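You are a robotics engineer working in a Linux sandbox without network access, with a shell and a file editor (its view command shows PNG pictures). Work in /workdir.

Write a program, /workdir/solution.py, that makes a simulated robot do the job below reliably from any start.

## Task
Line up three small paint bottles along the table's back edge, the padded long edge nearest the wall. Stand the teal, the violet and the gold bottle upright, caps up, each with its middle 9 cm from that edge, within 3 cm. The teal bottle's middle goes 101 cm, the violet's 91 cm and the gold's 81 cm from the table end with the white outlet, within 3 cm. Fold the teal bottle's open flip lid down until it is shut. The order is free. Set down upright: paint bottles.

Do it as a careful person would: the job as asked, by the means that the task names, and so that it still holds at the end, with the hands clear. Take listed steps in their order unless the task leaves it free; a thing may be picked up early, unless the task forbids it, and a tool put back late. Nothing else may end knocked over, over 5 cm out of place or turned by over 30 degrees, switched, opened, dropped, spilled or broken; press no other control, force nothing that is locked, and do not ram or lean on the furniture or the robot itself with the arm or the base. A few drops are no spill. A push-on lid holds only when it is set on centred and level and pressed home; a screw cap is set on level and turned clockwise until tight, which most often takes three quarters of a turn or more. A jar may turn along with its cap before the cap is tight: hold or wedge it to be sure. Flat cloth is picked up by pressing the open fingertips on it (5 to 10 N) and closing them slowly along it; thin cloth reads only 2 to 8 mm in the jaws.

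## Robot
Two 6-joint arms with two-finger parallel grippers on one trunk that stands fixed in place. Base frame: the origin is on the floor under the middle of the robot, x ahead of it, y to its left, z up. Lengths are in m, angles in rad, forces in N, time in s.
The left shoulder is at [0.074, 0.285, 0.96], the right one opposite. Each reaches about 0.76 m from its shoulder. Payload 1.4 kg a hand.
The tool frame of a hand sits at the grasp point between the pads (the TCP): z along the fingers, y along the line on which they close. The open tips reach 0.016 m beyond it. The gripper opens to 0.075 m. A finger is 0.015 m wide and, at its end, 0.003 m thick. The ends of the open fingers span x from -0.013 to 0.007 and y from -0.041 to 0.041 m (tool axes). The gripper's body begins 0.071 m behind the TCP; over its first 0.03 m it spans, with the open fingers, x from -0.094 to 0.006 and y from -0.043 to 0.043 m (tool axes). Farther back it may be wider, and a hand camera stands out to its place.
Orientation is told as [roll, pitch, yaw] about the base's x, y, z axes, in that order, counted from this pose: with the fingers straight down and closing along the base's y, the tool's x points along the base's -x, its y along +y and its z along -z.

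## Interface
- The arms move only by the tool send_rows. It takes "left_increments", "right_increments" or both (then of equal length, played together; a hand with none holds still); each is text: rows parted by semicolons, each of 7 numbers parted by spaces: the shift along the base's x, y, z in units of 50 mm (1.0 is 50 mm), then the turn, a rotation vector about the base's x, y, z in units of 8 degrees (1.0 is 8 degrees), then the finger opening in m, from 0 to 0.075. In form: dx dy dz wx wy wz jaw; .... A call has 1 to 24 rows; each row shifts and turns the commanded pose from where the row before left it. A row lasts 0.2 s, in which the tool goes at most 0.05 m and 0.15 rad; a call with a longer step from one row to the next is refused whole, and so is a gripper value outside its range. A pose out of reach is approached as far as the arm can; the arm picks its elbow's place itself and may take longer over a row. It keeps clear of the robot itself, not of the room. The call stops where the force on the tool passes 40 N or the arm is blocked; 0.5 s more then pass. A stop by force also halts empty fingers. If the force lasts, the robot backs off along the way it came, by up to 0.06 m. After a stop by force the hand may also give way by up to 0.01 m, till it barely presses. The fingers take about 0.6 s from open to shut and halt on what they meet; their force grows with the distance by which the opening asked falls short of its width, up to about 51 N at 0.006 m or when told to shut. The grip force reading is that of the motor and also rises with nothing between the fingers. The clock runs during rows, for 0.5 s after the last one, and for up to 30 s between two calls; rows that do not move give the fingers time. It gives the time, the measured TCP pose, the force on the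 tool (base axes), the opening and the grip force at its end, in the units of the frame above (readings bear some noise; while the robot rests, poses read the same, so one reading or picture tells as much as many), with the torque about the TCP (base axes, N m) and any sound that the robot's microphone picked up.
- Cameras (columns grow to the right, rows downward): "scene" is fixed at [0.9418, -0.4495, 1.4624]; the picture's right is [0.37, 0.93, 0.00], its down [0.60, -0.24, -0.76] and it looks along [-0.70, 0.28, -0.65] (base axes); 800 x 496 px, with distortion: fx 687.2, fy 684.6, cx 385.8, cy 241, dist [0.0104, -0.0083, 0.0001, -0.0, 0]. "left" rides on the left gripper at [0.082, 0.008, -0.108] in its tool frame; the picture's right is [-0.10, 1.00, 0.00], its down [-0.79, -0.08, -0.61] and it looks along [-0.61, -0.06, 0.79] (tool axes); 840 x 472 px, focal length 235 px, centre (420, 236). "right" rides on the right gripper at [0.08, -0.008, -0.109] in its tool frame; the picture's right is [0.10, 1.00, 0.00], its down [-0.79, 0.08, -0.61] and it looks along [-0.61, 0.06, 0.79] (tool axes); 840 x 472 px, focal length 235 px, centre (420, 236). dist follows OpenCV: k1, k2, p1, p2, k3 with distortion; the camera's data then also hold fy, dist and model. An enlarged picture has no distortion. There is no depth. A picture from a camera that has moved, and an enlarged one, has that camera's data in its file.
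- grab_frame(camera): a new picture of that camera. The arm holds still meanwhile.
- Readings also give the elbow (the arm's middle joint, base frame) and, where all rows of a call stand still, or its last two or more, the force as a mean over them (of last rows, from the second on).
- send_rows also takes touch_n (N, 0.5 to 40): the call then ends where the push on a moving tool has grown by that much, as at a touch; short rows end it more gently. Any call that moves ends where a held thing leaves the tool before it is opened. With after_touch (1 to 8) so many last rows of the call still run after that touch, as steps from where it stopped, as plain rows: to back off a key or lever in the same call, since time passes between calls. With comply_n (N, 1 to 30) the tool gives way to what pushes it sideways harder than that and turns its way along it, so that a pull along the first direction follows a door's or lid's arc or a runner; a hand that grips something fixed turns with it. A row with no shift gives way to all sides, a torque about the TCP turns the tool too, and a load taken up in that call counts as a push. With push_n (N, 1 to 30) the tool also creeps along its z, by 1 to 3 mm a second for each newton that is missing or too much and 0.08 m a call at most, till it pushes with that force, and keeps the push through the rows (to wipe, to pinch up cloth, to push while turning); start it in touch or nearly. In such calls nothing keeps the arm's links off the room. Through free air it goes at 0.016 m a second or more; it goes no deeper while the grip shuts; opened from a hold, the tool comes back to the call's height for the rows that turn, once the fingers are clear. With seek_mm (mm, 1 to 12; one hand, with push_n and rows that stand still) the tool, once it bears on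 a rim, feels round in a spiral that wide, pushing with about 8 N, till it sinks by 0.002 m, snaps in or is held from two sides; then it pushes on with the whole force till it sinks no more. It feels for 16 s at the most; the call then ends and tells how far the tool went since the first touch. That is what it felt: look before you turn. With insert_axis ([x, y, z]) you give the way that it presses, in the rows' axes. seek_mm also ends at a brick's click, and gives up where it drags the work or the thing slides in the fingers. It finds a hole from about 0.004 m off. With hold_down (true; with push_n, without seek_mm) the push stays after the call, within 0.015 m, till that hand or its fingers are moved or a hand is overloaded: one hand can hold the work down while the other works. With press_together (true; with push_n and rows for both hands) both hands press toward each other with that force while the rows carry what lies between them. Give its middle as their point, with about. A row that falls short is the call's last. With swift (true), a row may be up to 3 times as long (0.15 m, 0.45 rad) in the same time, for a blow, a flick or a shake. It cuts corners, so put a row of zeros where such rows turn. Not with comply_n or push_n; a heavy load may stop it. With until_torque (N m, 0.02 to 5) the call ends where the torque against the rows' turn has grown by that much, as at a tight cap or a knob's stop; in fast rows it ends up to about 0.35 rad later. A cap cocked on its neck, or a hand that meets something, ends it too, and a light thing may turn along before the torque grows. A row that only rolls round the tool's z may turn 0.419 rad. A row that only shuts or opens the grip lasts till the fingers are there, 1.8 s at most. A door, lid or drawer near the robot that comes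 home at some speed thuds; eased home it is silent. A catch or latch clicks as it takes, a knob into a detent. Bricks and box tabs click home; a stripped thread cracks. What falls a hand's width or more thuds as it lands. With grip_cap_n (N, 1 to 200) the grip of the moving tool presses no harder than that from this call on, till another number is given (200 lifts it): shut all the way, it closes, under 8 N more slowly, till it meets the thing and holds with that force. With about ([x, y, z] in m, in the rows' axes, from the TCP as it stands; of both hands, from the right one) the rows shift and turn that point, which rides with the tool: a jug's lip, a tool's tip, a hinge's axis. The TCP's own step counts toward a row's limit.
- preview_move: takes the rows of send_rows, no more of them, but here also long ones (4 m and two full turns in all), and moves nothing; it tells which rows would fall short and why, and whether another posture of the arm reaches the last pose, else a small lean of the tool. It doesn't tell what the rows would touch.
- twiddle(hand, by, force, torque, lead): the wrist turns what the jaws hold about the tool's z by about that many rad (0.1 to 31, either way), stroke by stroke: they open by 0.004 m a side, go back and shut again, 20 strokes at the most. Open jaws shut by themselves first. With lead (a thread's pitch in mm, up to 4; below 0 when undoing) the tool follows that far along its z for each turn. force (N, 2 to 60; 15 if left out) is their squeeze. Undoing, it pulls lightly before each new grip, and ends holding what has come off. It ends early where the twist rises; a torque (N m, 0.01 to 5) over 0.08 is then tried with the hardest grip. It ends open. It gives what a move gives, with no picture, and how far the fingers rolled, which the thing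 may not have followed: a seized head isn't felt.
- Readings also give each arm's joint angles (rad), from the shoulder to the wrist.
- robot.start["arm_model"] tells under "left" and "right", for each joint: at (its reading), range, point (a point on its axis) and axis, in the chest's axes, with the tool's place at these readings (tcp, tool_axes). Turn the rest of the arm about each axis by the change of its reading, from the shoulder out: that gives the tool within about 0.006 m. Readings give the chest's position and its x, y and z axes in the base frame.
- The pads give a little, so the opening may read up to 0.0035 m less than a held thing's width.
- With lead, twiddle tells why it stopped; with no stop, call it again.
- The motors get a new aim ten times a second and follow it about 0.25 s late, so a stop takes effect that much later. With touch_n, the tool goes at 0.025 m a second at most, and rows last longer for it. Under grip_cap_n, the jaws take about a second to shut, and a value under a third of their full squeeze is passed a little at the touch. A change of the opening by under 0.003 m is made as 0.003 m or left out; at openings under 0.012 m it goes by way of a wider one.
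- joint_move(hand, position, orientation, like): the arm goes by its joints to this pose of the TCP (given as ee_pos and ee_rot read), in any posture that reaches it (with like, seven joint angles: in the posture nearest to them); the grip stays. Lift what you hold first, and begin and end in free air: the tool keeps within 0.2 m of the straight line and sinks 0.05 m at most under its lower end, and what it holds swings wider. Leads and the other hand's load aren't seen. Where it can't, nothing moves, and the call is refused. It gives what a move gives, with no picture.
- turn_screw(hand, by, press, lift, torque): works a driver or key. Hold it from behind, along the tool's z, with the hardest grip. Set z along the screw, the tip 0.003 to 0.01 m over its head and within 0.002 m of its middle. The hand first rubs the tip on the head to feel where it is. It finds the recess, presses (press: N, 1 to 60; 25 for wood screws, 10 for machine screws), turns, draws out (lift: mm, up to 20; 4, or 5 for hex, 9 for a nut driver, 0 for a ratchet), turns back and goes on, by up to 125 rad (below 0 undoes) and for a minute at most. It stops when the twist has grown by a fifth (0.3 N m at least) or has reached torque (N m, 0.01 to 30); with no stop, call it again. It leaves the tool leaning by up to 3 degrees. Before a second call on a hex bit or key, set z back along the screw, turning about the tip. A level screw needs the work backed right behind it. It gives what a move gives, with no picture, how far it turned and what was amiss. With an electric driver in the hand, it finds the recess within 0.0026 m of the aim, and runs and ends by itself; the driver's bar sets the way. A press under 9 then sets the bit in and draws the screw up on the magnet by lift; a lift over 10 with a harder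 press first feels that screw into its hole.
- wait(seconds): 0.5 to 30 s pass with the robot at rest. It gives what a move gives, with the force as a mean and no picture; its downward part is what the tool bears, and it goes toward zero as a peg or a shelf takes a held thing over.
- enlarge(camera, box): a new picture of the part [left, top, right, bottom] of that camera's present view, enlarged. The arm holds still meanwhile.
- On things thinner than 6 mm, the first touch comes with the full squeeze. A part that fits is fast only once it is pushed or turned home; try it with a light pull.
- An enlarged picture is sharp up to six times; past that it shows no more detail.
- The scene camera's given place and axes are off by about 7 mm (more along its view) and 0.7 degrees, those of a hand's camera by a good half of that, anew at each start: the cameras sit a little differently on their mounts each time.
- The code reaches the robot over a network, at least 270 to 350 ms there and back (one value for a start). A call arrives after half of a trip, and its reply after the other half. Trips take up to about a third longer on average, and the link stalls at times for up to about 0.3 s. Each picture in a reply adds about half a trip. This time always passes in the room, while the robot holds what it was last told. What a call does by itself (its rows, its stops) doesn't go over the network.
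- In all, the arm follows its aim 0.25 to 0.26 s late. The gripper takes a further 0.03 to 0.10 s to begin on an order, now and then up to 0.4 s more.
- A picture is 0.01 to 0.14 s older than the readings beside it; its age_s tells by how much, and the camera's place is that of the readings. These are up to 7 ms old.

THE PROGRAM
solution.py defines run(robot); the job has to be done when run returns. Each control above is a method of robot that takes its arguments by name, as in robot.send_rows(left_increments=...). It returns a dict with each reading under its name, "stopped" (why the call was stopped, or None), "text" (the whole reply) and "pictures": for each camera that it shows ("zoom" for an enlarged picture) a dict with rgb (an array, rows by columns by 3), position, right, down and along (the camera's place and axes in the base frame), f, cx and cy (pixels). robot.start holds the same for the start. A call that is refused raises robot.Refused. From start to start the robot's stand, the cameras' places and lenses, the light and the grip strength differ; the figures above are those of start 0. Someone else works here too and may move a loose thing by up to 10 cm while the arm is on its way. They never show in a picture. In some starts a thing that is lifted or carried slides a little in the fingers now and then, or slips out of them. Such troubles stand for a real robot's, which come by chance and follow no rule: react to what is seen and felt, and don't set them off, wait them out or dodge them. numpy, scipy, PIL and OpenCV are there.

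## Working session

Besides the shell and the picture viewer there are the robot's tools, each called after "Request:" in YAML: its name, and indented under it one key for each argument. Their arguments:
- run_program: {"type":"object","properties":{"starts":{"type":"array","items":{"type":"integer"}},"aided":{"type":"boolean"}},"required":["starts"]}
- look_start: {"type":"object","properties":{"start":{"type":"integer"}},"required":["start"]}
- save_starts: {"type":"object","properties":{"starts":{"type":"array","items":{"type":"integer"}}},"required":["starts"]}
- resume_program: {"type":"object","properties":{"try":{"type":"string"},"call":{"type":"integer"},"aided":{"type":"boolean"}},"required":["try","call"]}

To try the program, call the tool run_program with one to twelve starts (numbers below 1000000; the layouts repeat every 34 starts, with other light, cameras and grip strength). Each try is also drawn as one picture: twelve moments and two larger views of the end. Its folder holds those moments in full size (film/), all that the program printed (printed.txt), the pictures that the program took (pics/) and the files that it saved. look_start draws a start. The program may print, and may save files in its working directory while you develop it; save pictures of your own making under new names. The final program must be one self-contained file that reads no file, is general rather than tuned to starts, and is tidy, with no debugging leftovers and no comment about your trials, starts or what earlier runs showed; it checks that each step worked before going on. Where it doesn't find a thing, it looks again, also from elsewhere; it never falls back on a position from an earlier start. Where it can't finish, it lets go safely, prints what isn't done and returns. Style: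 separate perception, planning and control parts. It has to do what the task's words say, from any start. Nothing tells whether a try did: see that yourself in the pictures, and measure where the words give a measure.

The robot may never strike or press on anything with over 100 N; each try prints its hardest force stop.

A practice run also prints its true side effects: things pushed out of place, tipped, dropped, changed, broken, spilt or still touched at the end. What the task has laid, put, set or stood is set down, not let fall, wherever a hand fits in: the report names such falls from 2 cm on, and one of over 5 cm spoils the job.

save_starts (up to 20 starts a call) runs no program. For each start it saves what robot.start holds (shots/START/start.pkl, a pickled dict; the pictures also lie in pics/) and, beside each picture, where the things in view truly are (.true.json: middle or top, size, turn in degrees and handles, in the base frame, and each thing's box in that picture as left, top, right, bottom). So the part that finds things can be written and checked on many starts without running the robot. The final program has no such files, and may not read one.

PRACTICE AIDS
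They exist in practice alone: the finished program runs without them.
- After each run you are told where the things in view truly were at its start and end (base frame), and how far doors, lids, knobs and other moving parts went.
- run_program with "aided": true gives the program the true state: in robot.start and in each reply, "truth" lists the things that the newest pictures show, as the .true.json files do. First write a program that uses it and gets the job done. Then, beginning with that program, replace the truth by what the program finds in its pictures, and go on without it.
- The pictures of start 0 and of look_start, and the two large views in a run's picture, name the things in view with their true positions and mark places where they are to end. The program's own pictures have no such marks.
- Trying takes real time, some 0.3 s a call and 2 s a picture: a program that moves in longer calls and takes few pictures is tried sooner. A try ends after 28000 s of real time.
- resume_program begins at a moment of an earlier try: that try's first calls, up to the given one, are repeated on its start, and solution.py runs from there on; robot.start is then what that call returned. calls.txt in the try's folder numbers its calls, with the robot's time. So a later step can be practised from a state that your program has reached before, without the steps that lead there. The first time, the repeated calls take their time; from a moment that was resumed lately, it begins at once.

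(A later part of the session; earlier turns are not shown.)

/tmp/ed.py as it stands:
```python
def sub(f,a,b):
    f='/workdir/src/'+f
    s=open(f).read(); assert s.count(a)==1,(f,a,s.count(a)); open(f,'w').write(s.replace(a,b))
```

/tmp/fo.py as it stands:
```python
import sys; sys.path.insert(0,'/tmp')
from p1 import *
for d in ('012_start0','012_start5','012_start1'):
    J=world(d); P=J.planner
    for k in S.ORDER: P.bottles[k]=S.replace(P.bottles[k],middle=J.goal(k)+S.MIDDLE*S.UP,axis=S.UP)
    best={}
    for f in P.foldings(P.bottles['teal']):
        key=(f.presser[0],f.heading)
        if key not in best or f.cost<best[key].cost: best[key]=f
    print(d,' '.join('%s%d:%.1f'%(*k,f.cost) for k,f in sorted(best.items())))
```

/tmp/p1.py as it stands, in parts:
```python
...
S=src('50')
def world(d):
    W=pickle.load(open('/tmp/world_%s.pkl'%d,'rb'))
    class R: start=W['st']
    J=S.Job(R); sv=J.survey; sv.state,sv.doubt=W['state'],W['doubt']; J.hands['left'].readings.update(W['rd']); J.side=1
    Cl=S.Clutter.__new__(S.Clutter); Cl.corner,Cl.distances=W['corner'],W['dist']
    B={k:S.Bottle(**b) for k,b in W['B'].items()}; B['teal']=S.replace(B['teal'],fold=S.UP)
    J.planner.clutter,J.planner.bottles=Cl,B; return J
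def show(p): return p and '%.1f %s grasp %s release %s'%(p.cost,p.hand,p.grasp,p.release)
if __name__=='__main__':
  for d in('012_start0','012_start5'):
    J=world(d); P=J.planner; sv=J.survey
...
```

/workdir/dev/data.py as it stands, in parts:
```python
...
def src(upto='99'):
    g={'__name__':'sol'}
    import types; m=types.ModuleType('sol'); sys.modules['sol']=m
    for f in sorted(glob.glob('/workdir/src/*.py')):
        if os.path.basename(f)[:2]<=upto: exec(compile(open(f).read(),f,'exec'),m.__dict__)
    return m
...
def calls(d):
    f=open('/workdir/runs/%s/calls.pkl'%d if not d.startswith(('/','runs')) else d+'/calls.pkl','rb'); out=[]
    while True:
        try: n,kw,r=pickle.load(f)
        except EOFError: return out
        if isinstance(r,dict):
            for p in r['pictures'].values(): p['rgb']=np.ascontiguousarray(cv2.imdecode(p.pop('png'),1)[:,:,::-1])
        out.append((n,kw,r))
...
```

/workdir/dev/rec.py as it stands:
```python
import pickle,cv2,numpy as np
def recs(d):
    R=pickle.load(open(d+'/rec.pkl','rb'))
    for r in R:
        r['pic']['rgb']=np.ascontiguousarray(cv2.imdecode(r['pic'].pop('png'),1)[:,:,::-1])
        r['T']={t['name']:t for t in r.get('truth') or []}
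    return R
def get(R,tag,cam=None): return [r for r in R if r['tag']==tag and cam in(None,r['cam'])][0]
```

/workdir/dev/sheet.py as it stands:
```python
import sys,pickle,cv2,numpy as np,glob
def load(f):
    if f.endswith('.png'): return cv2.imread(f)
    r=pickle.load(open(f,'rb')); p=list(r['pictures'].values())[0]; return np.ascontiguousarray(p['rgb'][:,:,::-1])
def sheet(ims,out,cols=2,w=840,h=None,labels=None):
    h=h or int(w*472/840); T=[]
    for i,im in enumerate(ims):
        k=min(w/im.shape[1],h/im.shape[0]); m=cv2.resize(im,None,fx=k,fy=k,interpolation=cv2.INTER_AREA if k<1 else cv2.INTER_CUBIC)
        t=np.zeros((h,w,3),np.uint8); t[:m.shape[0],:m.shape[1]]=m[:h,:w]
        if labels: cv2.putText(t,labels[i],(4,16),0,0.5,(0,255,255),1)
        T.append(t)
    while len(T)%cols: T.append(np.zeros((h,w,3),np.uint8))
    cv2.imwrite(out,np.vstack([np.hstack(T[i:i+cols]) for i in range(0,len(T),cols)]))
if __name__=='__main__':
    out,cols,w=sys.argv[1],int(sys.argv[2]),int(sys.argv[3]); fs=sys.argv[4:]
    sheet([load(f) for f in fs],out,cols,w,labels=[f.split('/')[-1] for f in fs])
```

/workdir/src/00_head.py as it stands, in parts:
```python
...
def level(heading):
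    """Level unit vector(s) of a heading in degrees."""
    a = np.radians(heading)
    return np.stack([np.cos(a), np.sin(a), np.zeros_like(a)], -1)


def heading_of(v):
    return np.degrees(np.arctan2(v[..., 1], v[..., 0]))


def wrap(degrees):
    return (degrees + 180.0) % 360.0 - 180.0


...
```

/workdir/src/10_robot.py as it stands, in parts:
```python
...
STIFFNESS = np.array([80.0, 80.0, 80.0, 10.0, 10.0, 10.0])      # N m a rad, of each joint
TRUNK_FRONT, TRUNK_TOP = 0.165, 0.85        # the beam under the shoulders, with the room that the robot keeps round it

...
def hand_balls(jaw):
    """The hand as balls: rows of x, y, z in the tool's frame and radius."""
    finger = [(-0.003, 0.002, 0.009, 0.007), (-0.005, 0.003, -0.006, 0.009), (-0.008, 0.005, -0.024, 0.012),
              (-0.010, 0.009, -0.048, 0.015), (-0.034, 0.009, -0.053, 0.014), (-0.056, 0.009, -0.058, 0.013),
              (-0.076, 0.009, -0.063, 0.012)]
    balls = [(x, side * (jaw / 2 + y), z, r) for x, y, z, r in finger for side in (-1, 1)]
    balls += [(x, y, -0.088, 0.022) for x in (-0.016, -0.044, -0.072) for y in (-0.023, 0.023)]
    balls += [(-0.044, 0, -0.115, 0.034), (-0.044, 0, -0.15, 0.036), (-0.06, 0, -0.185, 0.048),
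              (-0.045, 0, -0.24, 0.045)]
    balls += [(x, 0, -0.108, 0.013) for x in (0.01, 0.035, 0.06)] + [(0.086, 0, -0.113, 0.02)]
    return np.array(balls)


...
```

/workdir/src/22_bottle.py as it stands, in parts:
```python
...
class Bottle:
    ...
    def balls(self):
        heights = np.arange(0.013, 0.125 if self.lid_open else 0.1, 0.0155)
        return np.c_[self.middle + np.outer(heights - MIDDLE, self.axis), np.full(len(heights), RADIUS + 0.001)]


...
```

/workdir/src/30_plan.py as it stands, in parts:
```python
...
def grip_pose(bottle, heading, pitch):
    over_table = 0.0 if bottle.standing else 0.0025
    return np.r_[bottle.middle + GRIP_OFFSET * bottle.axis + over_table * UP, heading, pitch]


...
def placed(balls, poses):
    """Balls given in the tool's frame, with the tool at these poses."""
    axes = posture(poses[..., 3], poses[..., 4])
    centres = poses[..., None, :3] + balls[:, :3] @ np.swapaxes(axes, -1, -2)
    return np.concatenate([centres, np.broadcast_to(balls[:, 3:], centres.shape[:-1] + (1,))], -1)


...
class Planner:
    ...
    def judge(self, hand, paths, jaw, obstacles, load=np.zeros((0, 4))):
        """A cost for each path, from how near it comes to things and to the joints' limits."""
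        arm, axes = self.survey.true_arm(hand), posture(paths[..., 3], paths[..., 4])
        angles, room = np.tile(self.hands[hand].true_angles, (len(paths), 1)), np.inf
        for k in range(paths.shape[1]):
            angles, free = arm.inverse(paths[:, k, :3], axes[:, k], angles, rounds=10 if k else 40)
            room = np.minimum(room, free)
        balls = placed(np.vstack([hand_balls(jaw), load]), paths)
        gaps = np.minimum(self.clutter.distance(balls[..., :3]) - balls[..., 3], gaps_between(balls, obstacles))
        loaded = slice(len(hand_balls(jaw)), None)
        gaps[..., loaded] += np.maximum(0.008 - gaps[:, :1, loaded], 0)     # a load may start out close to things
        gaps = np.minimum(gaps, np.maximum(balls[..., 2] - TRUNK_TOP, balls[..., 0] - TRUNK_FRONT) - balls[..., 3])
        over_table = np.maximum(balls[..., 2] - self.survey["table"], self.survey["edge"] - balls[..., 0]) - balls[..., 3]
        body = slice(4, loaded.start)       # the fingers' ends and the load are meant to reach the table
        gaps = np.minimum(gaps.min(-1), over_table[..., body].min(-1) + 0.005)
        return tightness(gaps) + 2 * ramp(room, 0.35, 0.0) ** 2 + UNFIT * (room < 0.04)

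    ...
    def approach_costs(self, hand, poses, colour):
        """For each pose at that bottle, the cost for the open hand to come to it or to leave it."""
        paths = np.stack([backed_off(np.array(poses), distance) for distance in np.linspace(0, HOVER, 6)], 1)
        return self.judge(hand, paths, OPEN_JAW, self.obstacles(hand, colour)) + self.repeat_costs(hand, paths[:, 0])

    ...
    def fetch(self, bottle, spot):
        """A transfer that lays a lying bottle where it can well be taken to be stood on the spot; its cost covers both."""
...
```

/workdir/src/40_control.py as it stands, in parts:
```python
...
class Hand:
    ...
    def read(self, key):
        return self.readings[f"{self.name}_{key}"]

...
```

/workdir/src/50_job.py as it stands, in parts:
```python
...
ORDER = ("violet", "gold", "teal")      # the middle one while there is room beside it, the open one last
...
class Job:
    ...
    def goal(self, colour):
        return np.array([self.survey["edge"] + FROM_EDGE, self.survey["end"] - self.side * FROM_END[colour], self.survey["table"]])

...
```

```bash
cd /workdir && cat > /tmp/st.py <<'E'
import sys; sys.path.insert(0,'/tmp')
from p1 import *
np.set_printoptions(precision=3,suppress=True,linewidth=200)
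for d,c,x,y,hd in (('012_start0','gold',.12,.13,175),('012_start0','gold',.14,.07,78),('012_start0','teal',.21,-.13,169)):
  for tf in (.165,-1):
    S.TRUNK_FRONT=tf
    J=world(d); P=J.planner
    for k in S.ORDER[:S.ORDER.index(c)]: P.bottles[k]=S.replace(P.bottles[k],middle=J.goal(k)+S.MIDDLE*S.UP,axis=S.UP)
    b=P.bottles[c]=S.replace(P.bottles[c],middle=np.array([J.survey['edge']+x,J.goal('violet')[1]+y,P.bottles[c].middle[2]]),axis=-S.level(float(hd)))
    print(c,tf,show(P.fetch(b,J.goal(c))))
    if tf>0:
      for h in S.HANDS:
        for flip in (0,180): print('   ',h,S.wrap(hd+flip),P.approach_costs(h,[S.grip_pose(b,S.wrap(hd+flip),p) for p in (40,25,10,-10,-25,-40)],c).round(0))
E
python /tmp/st.py
```

```text
gold 0.165 None
    left 175.0 [104. 102. 102. 102. 102. 104.]
    left -5.0 [269. 102.   1.   0.   0.   0.]
    right 175.0 [104. 102. 102. 102. 102. 104.]
    right -5.0 [269. 102. 102.   1.   0.   0.]
gold -1 4.6 left grasp [  0.39    0.078   0.783  -5.    -25.   ] release [  0.474   0.001   0.783 -75.    -25.   ]
gold 0.165 None
    left 78.0 [  2.   0.   1. 104. 105. 255.]
    left -102.0 [345. 333. 324. 204.   3.   0.]
    right 78.0 [104. 102. 102.   2.   3. 153.]
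    right -102.0 [345. 333. 324. 306. 105. 102.]
gold -1 6.0 left grasp [   0.401    0.011    0.783 -102.     -40.   ] release [  0.474   0.001   0.783 -75.    -40.   ]
teal 0.165 None
    left 169.0 [104. 102. 102. 223. 328. 328.]
    left -11.0 [468. 388. 253. 103. 102. 102.]
    right 169.0 [104. 102. 102. 223. 328. 328.]
    right -11.0 [468. 388. 253.   1.   0.   0.]
teal -1 10.0 right grasp [  0.48   -0.183   0.783 -11.    -25.   ] release [  0.474  -0.023   0.783  75.    -25.   ]
```

```bash
cd /workdir && cat > /tmp/st2.py <<'E'
import sys; sys.path.insert(0,'/tmp')
from p1 import *
np.set_printoptions(precision=3,suppress=True,linewidth=200)
for d,c,x,y,hd in (('012_start0','gold',.12,.13,175),('012_start0','teal',.21,-.13,169)):
  for tf in (.165,-1):
    S.TRUNK_FRONT=tf
    J=world(d); P=J.planner
    for k in S.ORDER[:S.ORDER.index(c)]: P.bottles[k]=S.replace(P.bottles[k],middle=J.goal(k)+S.MIDDLE*S.UP,axis=S.UP)
    b=P.bottles[c]=S.replace(P.bottles[c],middle=np.array([J.survey['edge']+x,J.goal('violet')[1]+y,P.bottles[c].middle[2]]),axis=-S.level(float(hd)))
    st=P.stand; lk=P.link
    def stand(bb,sp):
        r=st(bb,sp); print('   stand',bb.middle[:2],round(S.heading_of(-bb.axis)),show(r)); return r
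    P.stand=stand; print(c,tf); P.fetch(b,J.goal(c))
E
python /tmp/st2.py
```

```text
gold 0.165
   stand [0.472 0.009] 105 None
   stand [0.472 0.049] 105 None
   stand [0.412 0.089] 105 None
   stand [0.472 0.089] 105 None
   stand [0.472 0.049] 105 None
gold -1
   stand [0.472 0.009] 105 0.5 right grasp [  0.474   0.001   0.783 105.    -40.   ] release [  0.35    0.049   0.821 165.     50.   ]
   stand [0.472 0.049] 105 0.6 right grasp [  0.474   0.041   0.783 105.    -40.   ] release [  0.35    0.049   0.821 165.     50.   ]
   stand [0.412 0.089] 105 0.6 right grasp [  0.414   0.081   0.783 105.    -40.   ] release [  0.35    0.049   0.821 165.     50.   ]
   stand [0.472 0.089] 105 0.6 right grasp [  0.474   0.081   0.783 105.    -40.   ] release [  0.35    0.049   0.821 165.     50.   ]
   stand [0.472 0.049] 105 0.6 right grasp [  0.474   0.041   0.783 105.    -40.   ] release [  0.35    0.049   0.821 165.     50.   ]
teal 0.165
   stand [ 0.412 -0.191] -105 None
   stand [ 0.412 -0.191] -105 None
   stand [ 0.472 -0.031] -105 None
   stand [ 0.472 -0.031] -105 None
   stand [ 0.472 -0.071] -105 None
teal -1
   stand [ 0.412 -0.191] -105 None
   stand [ 0.412 -0.191] -105 None
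   stand [ 0.472 -0.031] -105 3.4 left grasp [   0.474   -0.023    0.783 -105.     -40.   ] release [   0.35    -0.151    0.821 -175.      50.   ]
   stand [ 0.472 -0.031] -105 3.4 left grasp [   0.474   -0.023    0.783 -105.     -40.   ] release [   0.35    -0.151    0.821 -175.      50.   ]
   stand [ 0.472 -0.071] -105 None
```

```bash
cd /workdir && cat > /tmp/tr.py <<'E'
import sys,glob,re; sys.path.insert(0,'/workdir/dev')
from data import *
S=src('50'); np.set_printoptions(precision=3,suppress=True,linewidth=200)
R=[]
for f in glob.glob('/workdir/runs/0[12]*_*/log.txt'):
    for m in re.finditer(r'-> (True|None|False) (left|right) at \[(.*?)\]',open(f).read()):
        p=np.array(m[3].split(),float); b=S.placed(S.hand_balls(.032),p)
        g=np.hypot(np.maximum(b[:,0]-.165,0),np.maximum(b[:,2]-.85,0))-b[:,3]
        R.append((g.min(),g.argmin(),m[1],m[2],p))
R.sort(key=lambda r:r[0]); seen={}
for g,k,ok,h,p in R:
    key=(k,ok!='False'); seen[key]=seen.get(key,0)+1
    if seen[key]<=3 and g<.02: print('%.3f ball %d'%(g,k),ok,h,p)
print(S.hand_balls(.032)[[22,23,27]])
E
python /tmp/tr.py; grep -l "robot's body" runs/*/calls.txt 2>/dev/null | head; python - <<'E'
import glob,pickle,collections,re
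cnt=collections.Counter()
for d in glob.glob('/workdir/runs/02[0-2]_*')+glob.glob('/workdir/runs/019_*'):
    f=open(d+'/calls.pkl','rb')
    while 1:
        try: n,k,r=pickle.load(f)
        except EOFError: break
        if n=='send_rows' and isinstance(r,dict):
            for l in r['text'].split('\n'):
                if 'out of reach' in l: cnt[(d.split('/')[-1],l[:5],re.sub(r'[\d.]+','#',l.split('(')[1])[:50])]+=1
print(cnt)
E
```

```text
-0.018 ball 22 None left [   0.35     0.096    0.804 -154.696   51.555]
-0.018 ball 22 True left [   0.353    0.096    0.81  -154.591   53.557]
-0.014 ball 22 None left [   0.35     0.099    0.814 -154.452   52.753]
0.004 ball 27 True left [  0.293  -0.089   0.916  -4.986 -69.875]
0.004 ball 27 True left [  0.3    -0.101   0.916   9.804 -69.822]
0.007 ball 27 True left [  0.284  -0.109   0.918  14.741 -69.664]
0.007 ball 27 False left [  0.294  -0.091   0.919  -4.68  -69.878]
0.007 ball 27 False left [  0.286  -0.096   0.919  -0.07  -69.772]
0.008 ball 27 False left [  0.301  -0.076   0.919 -20.284 -70.25 ]
[[-0.06   0.    -0.185  0.048]
 [-0.045  0.    -0.24   0.045]
 [ 0.086  0.    -0.113  0.02 ]]
Counter({('022_start17', 'left ', "row #: the arm would meet the robot's body; short "): 10, ('022_start19', 'left ', "row #: the arm would meet the robot's body; short "): 8})
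```

```bash
cd /workdir && python - <<'E'
import sys; sys.path.insert(0,'/tmp')
from ed import sub
sub('10_robot.py','TRUNK_FRONT, TRUNK_TOP = 0.165, 0.85        # the beam under the shoulders, with the room that the robot keeps round it','TRUNK_FRONT, TRUNK_TOP = 0.17, 0.857        # the beam under the shoulders, with the room that the robot keeps round it')
sub('10_robot.py','''rows of x, y, z in the tool's frame and radius."""''','''rows of x, y, z in the tool's frame and radius, from the fingers' ends to the camera."""''')
sub('30_plan.py','''        gaps = np.minimum(gaps, np.maximum(balls[..., 2] - TRUNK_TOP, balls[..., 0] - TRUNK_FRONT) - balls[..., 3])
''','')
sub('30_plan.py','''        gaps = np.minimum(gaps.min(-1), over_table[..., body].min(-1) + 0.005)
''','''        camera = balls[..., body.stop - 1, :]
        off_trunk = np.maximum(camera[..., 2] - TRUNK_TOP, camera[..., 0] - TRUNK_FRONT) - camera[..., 3]
        gaps = np.min([gaps.min(-1), over_table[..., body].min(-1) + 0.005, off_trunk], axis=0)
''')
E
python /tmp/fo.py; python dev/plansim.py slip 'range(60)' > /tmp/slip.txt; python dev/plansim.py move 'range(60)' > /tmp/move.txt; grep -c lid /tmp/slip.txt /tmp/move.txt; grep -h -E "STUCK| [0-9]{2,3}(@| \|)|WAY" /tmp/slip.txt /tmp/move.txt | cut -c1-120; echo; cat /tmp/slip.txt /tmp/move.txt | grep -o "@-\?[0-9]*" | sort | uniq -c | tr '\n' ' '
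```

```text
012_start0 l-125:2.3 l-120:1.8 l-115:2.6 l-110:4.1 l-105:6.4 l-75:10.4 l-70:9.8 l-65:9.4 l-60:9.1 l-55:8.8 l-50:9.0 l-45:9.8 l-40:10.2
012_start5 l-125:2.2 l-120:1.6 l-115:2.3 l-110:3.4 l-105:5.7 l-75:8.4 l-70:7.7 l-65:7.4 l-60:7.2 l-55:7.0 l-50:7.1 l-45:7.8 l-40:8.5 r70:99.8 r75:99.6 r80:99.7 r85:99.8 r90:99.9 r95:94.7
012_start1 l-120:3.1 l-115:2.4 l-110:3.5 l-105:5.8 l-75:8.7 l-70:8.2 l-65:8.0 l-60:8.0 l-55:8.2 l-50:8.3 l-45:8.2 l-40:7.9 l-35:7.3 l-30:6.7 l-25:6.4 l-20:6.3 l-15:6.3 l-10:5.9 l-5:5.8 l0:5.7 l5:5.7 l10:5.8 l15:6.3 r95:96.1
/tmp/slip.txt:60
/tmp/move.txt:60
18 teal at 0.21 -0.13 hd  169: F-tR 10 | tL 4 | R-tR 3 | lid 4@-120 [13s]
2 teal at 0.27 -0.09 hd  -25: F-tR 100 | tR 1 | lid 4@-115 [6s]
56 gold at 0.23 0.05 hd    4: tR 1 | lid 4@-115 | STUCK [3s]

     37 @-115      78 @-120       2 @-15       1 @-50       1 @10       1 @5 
```

```bash
cd /workdir && ls && wc -l src/*.py && cat dev/build.sh && cat src/00_head.py src/10_robot.py
```

```text
dev
my
pics
runs
shots
solution.py
src
start0
   77 src/00_head.py
   78 src/10_robot.py
  123 src/20_view.py
  211 src/22_bottle.py
   58 src/23_lid.py
  107 src/24_table.py
  137 src/26_survey.py
  102 src/28_eyes.py
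  293 src/30_plan.py
  158 src/40_control.py
  278 src/50_job.py
 1622 total
cd /workdir; cat src/*.py dev/hook.py dev/trace.py > solution.py; python -m pyflakes solution.py 2>/dev/null; python -c "import ast;ast.parse(open('solution.py').read())"
"""Stands the teal, violet and gold paint bottles along the table's back edge and shuts the teal lid.

Parts: geometry and robot model, perception, planning, control, and the job itself.
Lengths are in m, forces in N, angles in rad unless a name or a comment says degrees.
"""
import copy
import itertools
from collections import Counter
from dataclasses import dataclass, replace
from functools import cached_property

import cv2
import numpy as np
from scipy import ndimage
from scipy.spatial.transform import Rotation

# The job: how far each bottle stands from the back edge and from the end with the outlet.
FROM_EDGE = 0.09
FROM_END = {"gold": 0.81, "violet": 0.91, "teal": 1.01}
OPEN_LID = "teal"

# The bottle, by height over its foot.
RADIUS = 0.016
MIDDLE = 0.048
CAP_RADIUS = 0.0127
HINGE_HEIGHT = 0.098
LENGTH = 0.103

HANDS = ("left", "right")
X, Y, UP = np.eye(3)


# =====================================================================================
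# Geometry
# =====================================================================================

def turn(vector):
    """Rotation matrix (or matrices) of a rotation vector."""
    return Rotation.from_rotvec(vector).as_matrix()


def turn_vector(matrix):
    return Rotation.from_matrix(matrix).as_rotvec()


def unit(v):
    return v / np.maximum(np.linalg.norm(v, axis=-1, keepdims=True), 1e-9)


def level(heading):
    """Level unit vector(s) of a heading in degrees."""
    a = np.radians(heading)
    return np.stack([np.cos(a), np.sin(a), np.zeros_like(a)], -1)


def heading_of(v):
    return np.degrees(np.arctan2(v[..., 1], v[..., 0]))


def wrap(degrees):
    return (degrees + 180.0) % 360.0 - 180.0


def nearest_rotation(matrix):
    u, _, vt = np.linalg.svd(matrix)
    return u @ vt


FINGERS_DOWN = np.diag([-1.0, 1.0, -1.0])


def posture(heading, pitch):
    """Tool axes, from degrees. Pitch 0 is fingers down; below 0 they point toward the heading
    with the camera beneath them, above 0 away from it with the camera above them."""
    ahead, pitch = level(heading), np.radians(pitch)[..., None]
    x, z = -np.cos(pitch) * ahead + np.sin(pitch) * UP, -np.sin(pitch) * ahead - np.cos(pitch) * UP
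    return np.stack([x, np.cross(z, x), z], -1)


# =====================================================================================
# Robot model
# =====================================================================================

JOINTS = [0, 1, 3, 4, 5, 6]     # the third of the seven readings is no joint
WIDEST = 0.075
FINGERTIP = np.array([0.007, 0.0, 0.016])   # the end of the fingers' straight edge, on the camera's side
STIFFNESS = np.array([80.0, 80.0, 80.0, 10.0, 10.0, 10.0])      # N m a rad, of each joint
TRUNK_FRONT, TRUNK_TOP = 0.17, 0.857        # the beam under the shoulders, with the room that the robot keeps round it


def other_than(hand):
    return HANDS[1 - HANDS.index(hand)]


def hand_balls(jaw):
    """The hand as balls: rows of x, y, z in the tool's frame and radius, from the fingers' ends to the camera."""
    finger = [(-0.003, 0.002, 0.009, 0.007), (-0.005, 0.003, -0.006, 0.009), (-0.008, 0.005, -0.024, 0.012),
              (-0.010, 0.009, -0.048, 0.015), (-0.034, 0.009, -0.053, 0.014), (-0.056, 0.009, -0.058, 0.013),
              (-0.076, 0.009, -0.063, 0.012)]
    balls = [(x, side * (jaw / 2 + y), z, r) for x, y, z, r in finger for side in (-1, 1)]
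    balls += [(x, y, -0.088, 0.022) for x in (-0.016, -0.044, -0.072) for y in (-0.023, 0.023)]
    balls += [(-0.044, 0, -0.115, 0.034), (-0.044, 0, -0.15, 0.036), (-0.06, 0, -0.185, 0.048),
              (-0.045, 0, -0.24, 0.045)]
    balls += [(x, 0, -0.108, 0.013) for x in (0.01, 0.035, 0.06)] + [(0.086, 0, -0.113, 0.02)]
    return np.array(balls)


class Arm:
    """Kinematics of one arm as its motors read it; every method takes many postures at once."""

    def __init__(self, model, chest):
        self.home = np.array(model["at"])[JOINTS]
        self.limits = np.array(model["range"])[JOINTS]
        self.pivots = np.array(model["point"])[JOINTS] + chest
        self.axes = unit(np.array(model["axis"])[JOINTS])
        self.tool = np.array(model["tcp"]) + chest
        self.tool_axes = nearest_rotation(np.array(model["tool_axes"]).T)

    def forward(self, angles):
        """The tool's places and axes, and the joints' pivots and axes."""
        rotation, shift = np.eye(3)[None], np.zeros((len(angles), 3))
        pivots, axes = [], []
        for pivot, axis, change in zip(self.pivots, self.axes, (angles - self.home).T):
            pivots.append(rotation @ pivot + shift)
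            rotation = rotation @ turn(change[:, None] * axis)
            axes.append(rotation @ axis)
            shift = pivots[-1] - rotation @ pivot
        return rotation @ self.tool + shift, rotation @ self.tool_axes, np.stack(pivots, 1), np.stack(axes, 1)

    def jacobian(self, angles, point=None):
        """How a point that rides on the tool shifts (rows 0 to 2) and turns (3 to 5) with each joint."""
        place, _, pivots, axes = self.forward(angles)
        lever = (place if point is None else point)[:, None] - pivots
        return np.concatenate([np.cross(axes, lever), axes], 2).transpose(0, 2, 1)

    def bend(self, angles):
        """How far the aims of the joints and of the tool lead for each newton with which the fingers' end presses down."""
        place, axes, _, _ = self.forward(angles)
        lead = -self.jacobian(angles, place + axes @ FINGERTIP)[:, 2] / STIFFNESS
        return lead, np.linalg.norm(self.jacobian(angles)[:, :3] @ lead[..., None], axis=(1, 2))

    def inverse(self, places, orientations, angles, rounds=12):
        """Joint angles near the given ones, and their room to the limits (below 0: out of reach)."""
        scale = np.array([1, 1, 1, 0.2, 0.2, 0.2])
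        for _ in range(rounds):
            place, axes, _, _ = self.forward(angles)
            miss = np.hstack([places - place, turn_vector(orientations @ axes.transpose(0, 2, 1))]) * scale
            if np.abs(miss).max() < 1e-4:
                break
            slope = self.jacobian(angles) * scale[:, None]
            normal = slope.transpose(0, 2, 1) @ slope + 2e-5 * np.eye(6)
            step = np.linalg.solve(normal, slope.transpose(0, 2, 1) @ miss[..., None])[..., 0]
            angles = np.clip(angles + step / np.maximum(1, np.abs(step).max(1, keepdims=True) / 0.5), *self.limits.T)
        room = np.minimum(angles - self.limits[:, 0], self.limits[:, 1] - angles).min(1)
        return angles, np.where(np.abs(miss).max(1) < 1e-3, room, -1.0)
```

```bash
cd /workdir && cat src/30_plan.py
```

```text
# =====================================================================================
# Planning
# =====================================================================================
# A pose of a hand is x, y, z, then heading and pitch in degrees; a path is a row of poses.

GRIP_OFFSET = 0.008     # the grasp point lies this far from the bottle's middle toward its cap
OPEN_JAW, PRESSING_JAW = 0.06, 0.008
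HOVER, LIFT = 0.11, 0.022
LYING_PITCH, STANDING_PITCH = -40.0, 50.0   # a quarter turn apart, both with the hand clear of the table
HEADINGS = np.arange(-175.0, 180.0, 10.0)
UNFIT = 100.0           # the cost of a path that collides or is out of reach
EASY = 7.0              # the cost up to which a plan is taken without looking for another
DETOUR = 4.0            # the cost of taking a bottle up once more
REPEAT = 2.0            # the cost of a pose for each step that has failed with it


def shifted(pose, shift):
    return pose + np.concatenate([shift, np.zeros_like(shift[..., :2])], -1)


def backed_off(pose, distance):
    """The pose moved up and back along the fingers."""
    return shifted(pose, distance * unit(UP - posture(pose[..., 3], pose[..., 4])[..., 2]))


def grip_pose(bottle, heading, pitch):
    over_table = 0.0 if bottle.standing else 0.0025
    return np.r_[bottle.middle + GRIP_OFFSET * bottle.axis + over_table * UP, heading, pitch]


def carried(bottle, start, end):
    """The held bottle once the hand has gone from one pose to the other."""
    rotation = posture(*end[3:]) @ posture(*start[3:]).T
    return replace(bottle, middle=end[:3] + rotation @ (bottle.middle - start[:3]), axis=rotation @ bottle.axis,
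                   fold=None if bottle.fold is None else rotation @ bottle.fold)


def release_pose(bottle, grasp, spot, heading, pitch):
    """The pose in which the bottle, held in the grasp, rests on this spot of the table."""
    turned = carried(bottle, grasp, np.array([0, 0, 0, heading, pitch]))
    return np.r_[spot + rest_height(turned.axis) * UP - turned.middle, heading, pitch]


def folding_path(bottle, fold, heading, pitch):
    """Poses in which the shut fingers' end comes down behind the lid, folds it over and rests on its tab."""
    hinge, ahead = bottle.crown - CAP_RADIUS * fold, level(heading)
    tab = hinge + 0.031 * fold
    tips = [hinge - 0.045 * ahead + 0.06 * UP, hinge - 0.04 * ahead + 0.006 * UP, hinge - 0.012 * ahead + 0.015 * UP,
            tab + 0.015 * UP, tab + 0.003 * UP]
    return np.array([np.r_[tip - posture(heading, pitch) @ FINGERTIP, heading, pitch] for tip in tips])


def placed(balls, poses):
    """Balls given in the tool's frame, with the tool at these poses."""
    axes = posture(poses[..., 3], poses[..., 4])
    centres = poses[..., None, :3] + balls[:, :3] @ np.swapaxes(axes, -1, -2)
    return np.concatenate([centres, np.broadcast_to(balls[:, 3:], centres.shape[:-1] + (1,))], -1)


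def gaps_between(balls, others):
    """For each of the balls, the gap to the nearest of the others."""
    squares = (balls[..., :3] ** 2).sum(-1)[..., None] + (others[:, :3] ** 2).sum(1) - 2 * balls[..., :3] @ others[:, :3].T
    return (np.sqrt(np.maximum(squares, 0)) - others[:, 3]).min(-1) - balls[..., 3]


def tightness(gaps):
    """The cost of a path from the gaps at its poses."""
    squeeze = ramp(gaps, 0.04, 0.0) ** 2
    return 3 * squeeze.max(-1) + 3 * squeeze.mean(-1) + UNFIT * (1 - gaps.min(-1) / 0.02) * (gaps.min(-1) < 0.003)


@dataclass(frozen=True)
class Transfer:
    """One hand takes a bottle up and sets it down."""
    cost: float
    hand: str
    bottle: Bottle
    grasp: np.ndarray
    release: np.ndarray
    later: float = 0.0      # the cost of shutting the lid where this leaves it

    @property
    def outcome(self):
        return carried(self.bottle, self.grasp, self.release)

    @property
    def poses(self):
        return [(self.hand, self.grasp), (self.hand, self.release)]


@dataclass(frozen=True)
class Folding:
    """One hand holds the standing bottle, and the other comes at its lid in this posture."""
    cost: float
    bottle: Bottle
    holder: str
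    hold: np.ndarray
    presser: str
    heading: float
    pitch: float

    @property
    def poses(self):
        pressing = folding_path(self.bottle, level(self.heading), self.heading, self.pitch)[-1]
        return [(self.holder, self.hold), (self.presser, pressing)]

    def cost_for(self, fold):
        askew = 0 if fold is None else abs(wrap(heading_of(fold) - self.heading))
        return self.cost + askew / 10 + UNFIT * (askew > 40)


def cheapest(plans):
    return min(plans, key=lambda plan: plan.cost, default=None)


class Planner:
    """Chooses hands, grasps and paths for the table as last seen."""

    def __init__(self, survey, hands):
        self.survey, self.hands = survey, hands
        self.clutter, self.bottles = None, {}
        self.moves = Counter()                          # how often each bottle was set down
        self.failures = {hand: [] for hand in HANDS}    # the poses of steps that have failed

    def note_failure(self, step):
        for hand, pose in step.poses:
            self.failures[hand].append(pose)

    def repeat_costs(self, hand, poses):
        return sum(REPEAT * (np.abs(poses - failed) < [0.015, 0.015, 0.015, 15, 10]).all(1) for failed in self.failures[hand])

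    def obstacles(self, hand, without=None):
        """Balls for the other hand and the bottles; a lying one may be brushed."""
        other = self.hands[other_than(hand)]
        bottles = [bottle.balls - [0, 0, 0, 0 if bottle.standing else 0.008]
                   for colour, bottle in self.bottles.items() if colour != without]
        return np.vstack([placed(hand_balls(other.jaw), other.pose), *bottles])

    def judge(self, hand, paths, jaw, obstacles, load=np.zeros((0, 4))):
        """A cost for each path, from how near it comes to things and to the joints' limits."""
        arm, axes = self.survey.true_arm(hand), posture(paths[..., 3], paths[..., 4])
        angles, room = np.tile(self.hands[hand].true_angles, (len(paths), 1)), np.inf
        for k in range(paths.shape[1]):
            angles, free = arm.inverse(paths[:, k, :3], axes[:, k], angles, rounds=10 if k else 40)
            room = np.minimum(room, free)
        balls = placed(np.vstack([hand_balls(jaw), load]), paths)
        gaps = np.minimum(self.clutter.distance(balls[..., :3]) - balls[..., 3], gaps_between(balls, obstacles))
        loaded = slice(len(hand_balls(jaw)), None)
        gaps[..., loaded] += np.maximum(0.008 - gaps[:, :1, loaded], 0)     # a load may start out close to things
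        over_table = np.maximum(balls[..., 2] - self.survey["table"], self.survey["edge"] - balls[..., 0]) - balls[..., 3]
        body = slice(4, loaded.start)       # the fingers' ends and the load are meant to reach the table
        camera = balls[..., body.stop - 1, :]
        off_trunk = np.maximum(camera[..., 2] - TRUNK_TOP, camera[..., 0] - TRUNK_FRONT) - camera[..., 3]
        gaps = np.min([gaps.min(-1), over_table[..., body].min(-1) + 0.005, off_trunk], axis=0)
        return tightness(gaps) + 2 * ramp(room, 0.35, 0.0) ** 2 + UNFIT * (room < 0.04)

    def route(self, hand, start, end, jaw, held=None):
        """The best path and its cost. held is the bottle in the hand, as it is at the start."""
        t = np.linspace(0, 1, 15)
        paces = [t, ramp(t, 0, 0.6), ramp(t, 0.4, 1)]
        arch = np.minimum(1, 4 * np.minimum(t, 1 - t))
        shapes = list(itertools.product(paces, paces, paces, (0.0, 0.04, 0.11)))
        paths = np.array([start + np.c_[way, way, t, heading, pitch] * (end - start) + np.outer(rise * arch, [0, 0, 1, 0, 0])
                          for way, heading, pitch, rise in shapes])
        load = np.zeros((0, 4))
        if held:
            load = np.c_[(held.balls[:, :3] - start[:3]) @ posture(*start[3:]), held.balls[:, 3]]
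            lowest = placed(load, paths)[..., 2].min(-1) - RADIUS - self.survey["table"]
            paths[..., 2] += np.maximum(LIFT - lowest, 0) * arch
        cost = self.judge(hand, paths, 2 * RADIUS if held else jaw, self.obstacles(hand, held and held.colour), load)
        cost += [rise * (12 if held else 4) + 0.05 * sum(pace is not t for pace in paces) for *paces, rise in shapes]
        return paths[np.argmin(cost)], cost.min()

    def approach_costs(self, hand, poses, colour):
        """For each pose at that bottle, the cost for the open hand to come to it or to leave it."""
        paths = np.stack([backed_off(np.array(poses), distance) for distance in np.linspace(0, HOVER, 6)], 1)
        return self.judge(hand, paths, OPEN_JAW, self.obstacles(hand, colour)) + self.repeat_costs(hand, paths[:, 0])

    def open_ways(self, hand, poses, colour, most):
        """The best few of the poses for the open hand, with their costs."""
        cost = self.approach_costs(hand, poses, colour)
        return [(cost[k], poses[k]) for k in np.argsort(cost)[:most] if cost[k] < UNFIT]

    def link(self, drafts, tries=4):
        """The most promising of these transfers, with the cost of the way between grasp and release."""
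        for plan in sorted(drafts, key=lambda plan: plan.cost + plan.later)[:tries]:
            start, end = shifted(plan.grasp, LIFT * UP), shifted(plan.release, LIFT * UP)
            _, carrying = self.route(plan.hand, start, end, 0.0, carried(plan.bottle, plan.grasp, start))
            if carrying < UNFIT:
                yield replace(plan, cost=plan.cost + carrying)

    def has_room(self, bottle):
        """Whether the bottle would be clear of everything else."""
        others = [other.balls for colour, other in self.bottles.items() if colour != bottle.colour]
        clear = self.clutter.distance(bottle.balls[:, :3]).min() > RADIUS
        return clear and all(gaps_between(bottle.balls, balls).min() > 0.006 for balls in others)

    def stand(self, bottle, spot):
        """The best transfer that stands the bottle on the spot, with an open lid turned to where it can be shut."""
        stood = replace(bottle, middle=spot + MIDDLE * UP, axis=UP)
        if not self.has_room(stood):
            return None
        foldings = self.foldings(stood) if bottle.fold is not None else []

        def lid_cost(grasp, release):
            fold = carried(bottle, grasp, release).fold
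            return min([3 * DETOUR] + [folding.cost_for(fold) for folding in foldings]) if foldings else 0.0

        plans = []
        if bottle.standing:
            grips = [(itertools.product(HEADINGS, [pitch]), pitch) for pitch in (STANDING_PITCH, -STANDING_PITCH)]
        else:
            grips = [([(heading_of(-bottle.axis), LYING_PITCH)], STANDING_PITCH)]
        for postures, pitch in grips:
            poses = [grip_pose(bottle, *way) for way in postures]
            for hand in HANDS:
                drafts = []
                for taking, grasp in self.open_ways(hand, poses, bottle.colour, 5):
                    releases = [release_pose(bottle, grasp, spot, heading, pitch) for heading in HEADINGS]
                    drafts += [Transfer(taking + leaving + abs(release[3] - grasp[3]) / 200, hand, bottle, grasp, release,
                                        lid_cost(grasp, release))
                               for leaving, release in self.open_ways(hand, releases, bottle.colour, 12)]
                plans += self.link(drafts)
        return min(plans, key=lambda plan: plan.cost + plan.later, default=None)

    def fetch(self, bottle, spot):
        """A transfer that lays a lying bottle where it can well be taken to be stood on the spot; its cost covers both."""
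        along = heading_of(-bottle.axis)
        poses = [grip_pose(bottle, wrap(along + flip), pitch) for flip in (0, 180) for pitch in (10, -10, -25, -40)]
        layings = [replace(bottle, middle=np.array([self.survey["edge"] + x, spot[1] + y, spot[2] + RADIUS]),
                           axis=-level(heading), fold=None)
                   for x in (0.15, 0.21) for y in np.arange(-0.12, 0.13, 0.04) for heading in range(-105, 106, 35)]
        layings = [laid for laid in layings if self.has_room(laid)]
        if not layings:
            return None
        next_grasps = np.array([grip_pose(laid, heading_of(-laid.axis), LYING_PITCH) for laid in layings])
        ease = np.min([self.approach_costs(hand, next_grasps, bottle.colour) for hand in HANDS], axis=0)
        drafts = {hand: [] for hand in HANDS}
        for hand in HANDS:
            for taking, grasp in self.open_ways(hand, poses, bottle.colour, 3):
                releases = [release_pose(bottle, grasp, laid.middle - RADIUS * UP,
                                         wrap(grasp[3] + heading_of(-laid.axis) - along), grasp[4]) for laid in layings]
                costs = taking + self.approach_costs(hand, releases, bottle.colour)
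                drafts[hand] += [Transfer(cost, hand, bottle, grasp, release, later)
                                 for cost, release, later in zip(costs, releases, ease) if cost + later < UNFIT]
        plans = [plan for hand in HANDS for plan in self.link(drafts[hand], 6)]
        sequels = [(plan, self.stand(replace(plan.outcome, fold=None), spot))
                   for plan in sorted(plans, key=lambda plan: plan.cost + plan.later)[:5]]
        return cheapest(replace(plan, cost=plan.cost + sequel.cost + DETOUR) for plan, sequel in sequels if sequel)

    def next_transfer(self, spots):
        """The transfer to do next, given the spots of the bottles that are yet to be stood, in order; or None."""
        plans = []
        for colour, spot in spots.items():
            bottle = self.bottles[colour]
            plan = self.stand(bottle, spot)
            if not bottle.standing and not (plan and plan.cost < EASY * (1 + self.moves[colour])):
                plan = cheapest(filter(None, [plan, self.fetch(bottle, spot)]))
            if plan and plan.cost < 2 * EASY:
                return plan
            plans.append(plan)
        return cheapest(filter(None, plans))

    def next_for_lid(self, bottle, spot):
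        """How to shut the standing bottle's lid; or the transfer that first turns it to where that goes better; or None."""
        folding = min(self.foldings(bottle), key=lambda way: way.cost_for(bottle.fold), default=None)
        cost = folding.cost_for(bottle.fold) if folding else np.inf
        hard = cost > EASY * max(self.moves[bottle.colour], 1)
        turning = self.stand(bottle, spot) if hard and bottle.fold is not None else None
        if turning and turning.cost + turning.later + DETOUR < cost:
            return turning
        return folding if cost < UNFIT else None

    def foldings(self, bottle):
        """The ways in which both hands can get at the standing bottle's lid."""
        found = []
        postures = list(itertools.product(np.arange(-175.0, 180.0, 5.0), (-62.0, -70.0)))
        paths = np.array([folding_path(bottle, level(heading), heading, pitch) for heading, pitch in postures])
        for holder in HANDS:
            presser = other_than(holder)
            arm, ends = self.survey.true_arm(presser), paths[:, -1]
            angles, _ = arm.inverse(ends[:, :3], posture(ends[:, 3], ends[:, 4]), np.tile(arm.home, (len(ends), 1)), 40)
            softness = 8 * ramp(arm.bend(angles)[1], 0.005, 0.011) ** 2     # a stiff posture can press harder
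            pressing = self.judge(presser, paths, PRESSING_JAW, self.obstacles(presser, bottle.colour))
            pressing += softness + self.repeat_costs(presser, ends)
            holds = [grip_pose(bottle, heading, STANDING_PITCH) for heading in HEADINGS]
            for holding, hold in self.open_ways(holder, holds, bottle.colour, 5):
                gaps = gaps_between(placed(hand_balls(PRESSING_JAW), paths), placed(hand_balls(2 * RADIUS), hold))
                costs = holding + pressing + tightness(gaps.min(-1))
                found += [Folding(cost, bottle, holder, hold, presser, *way) for cost, way in zip(costs, postures) if cost < UNFIT]
        return found
```

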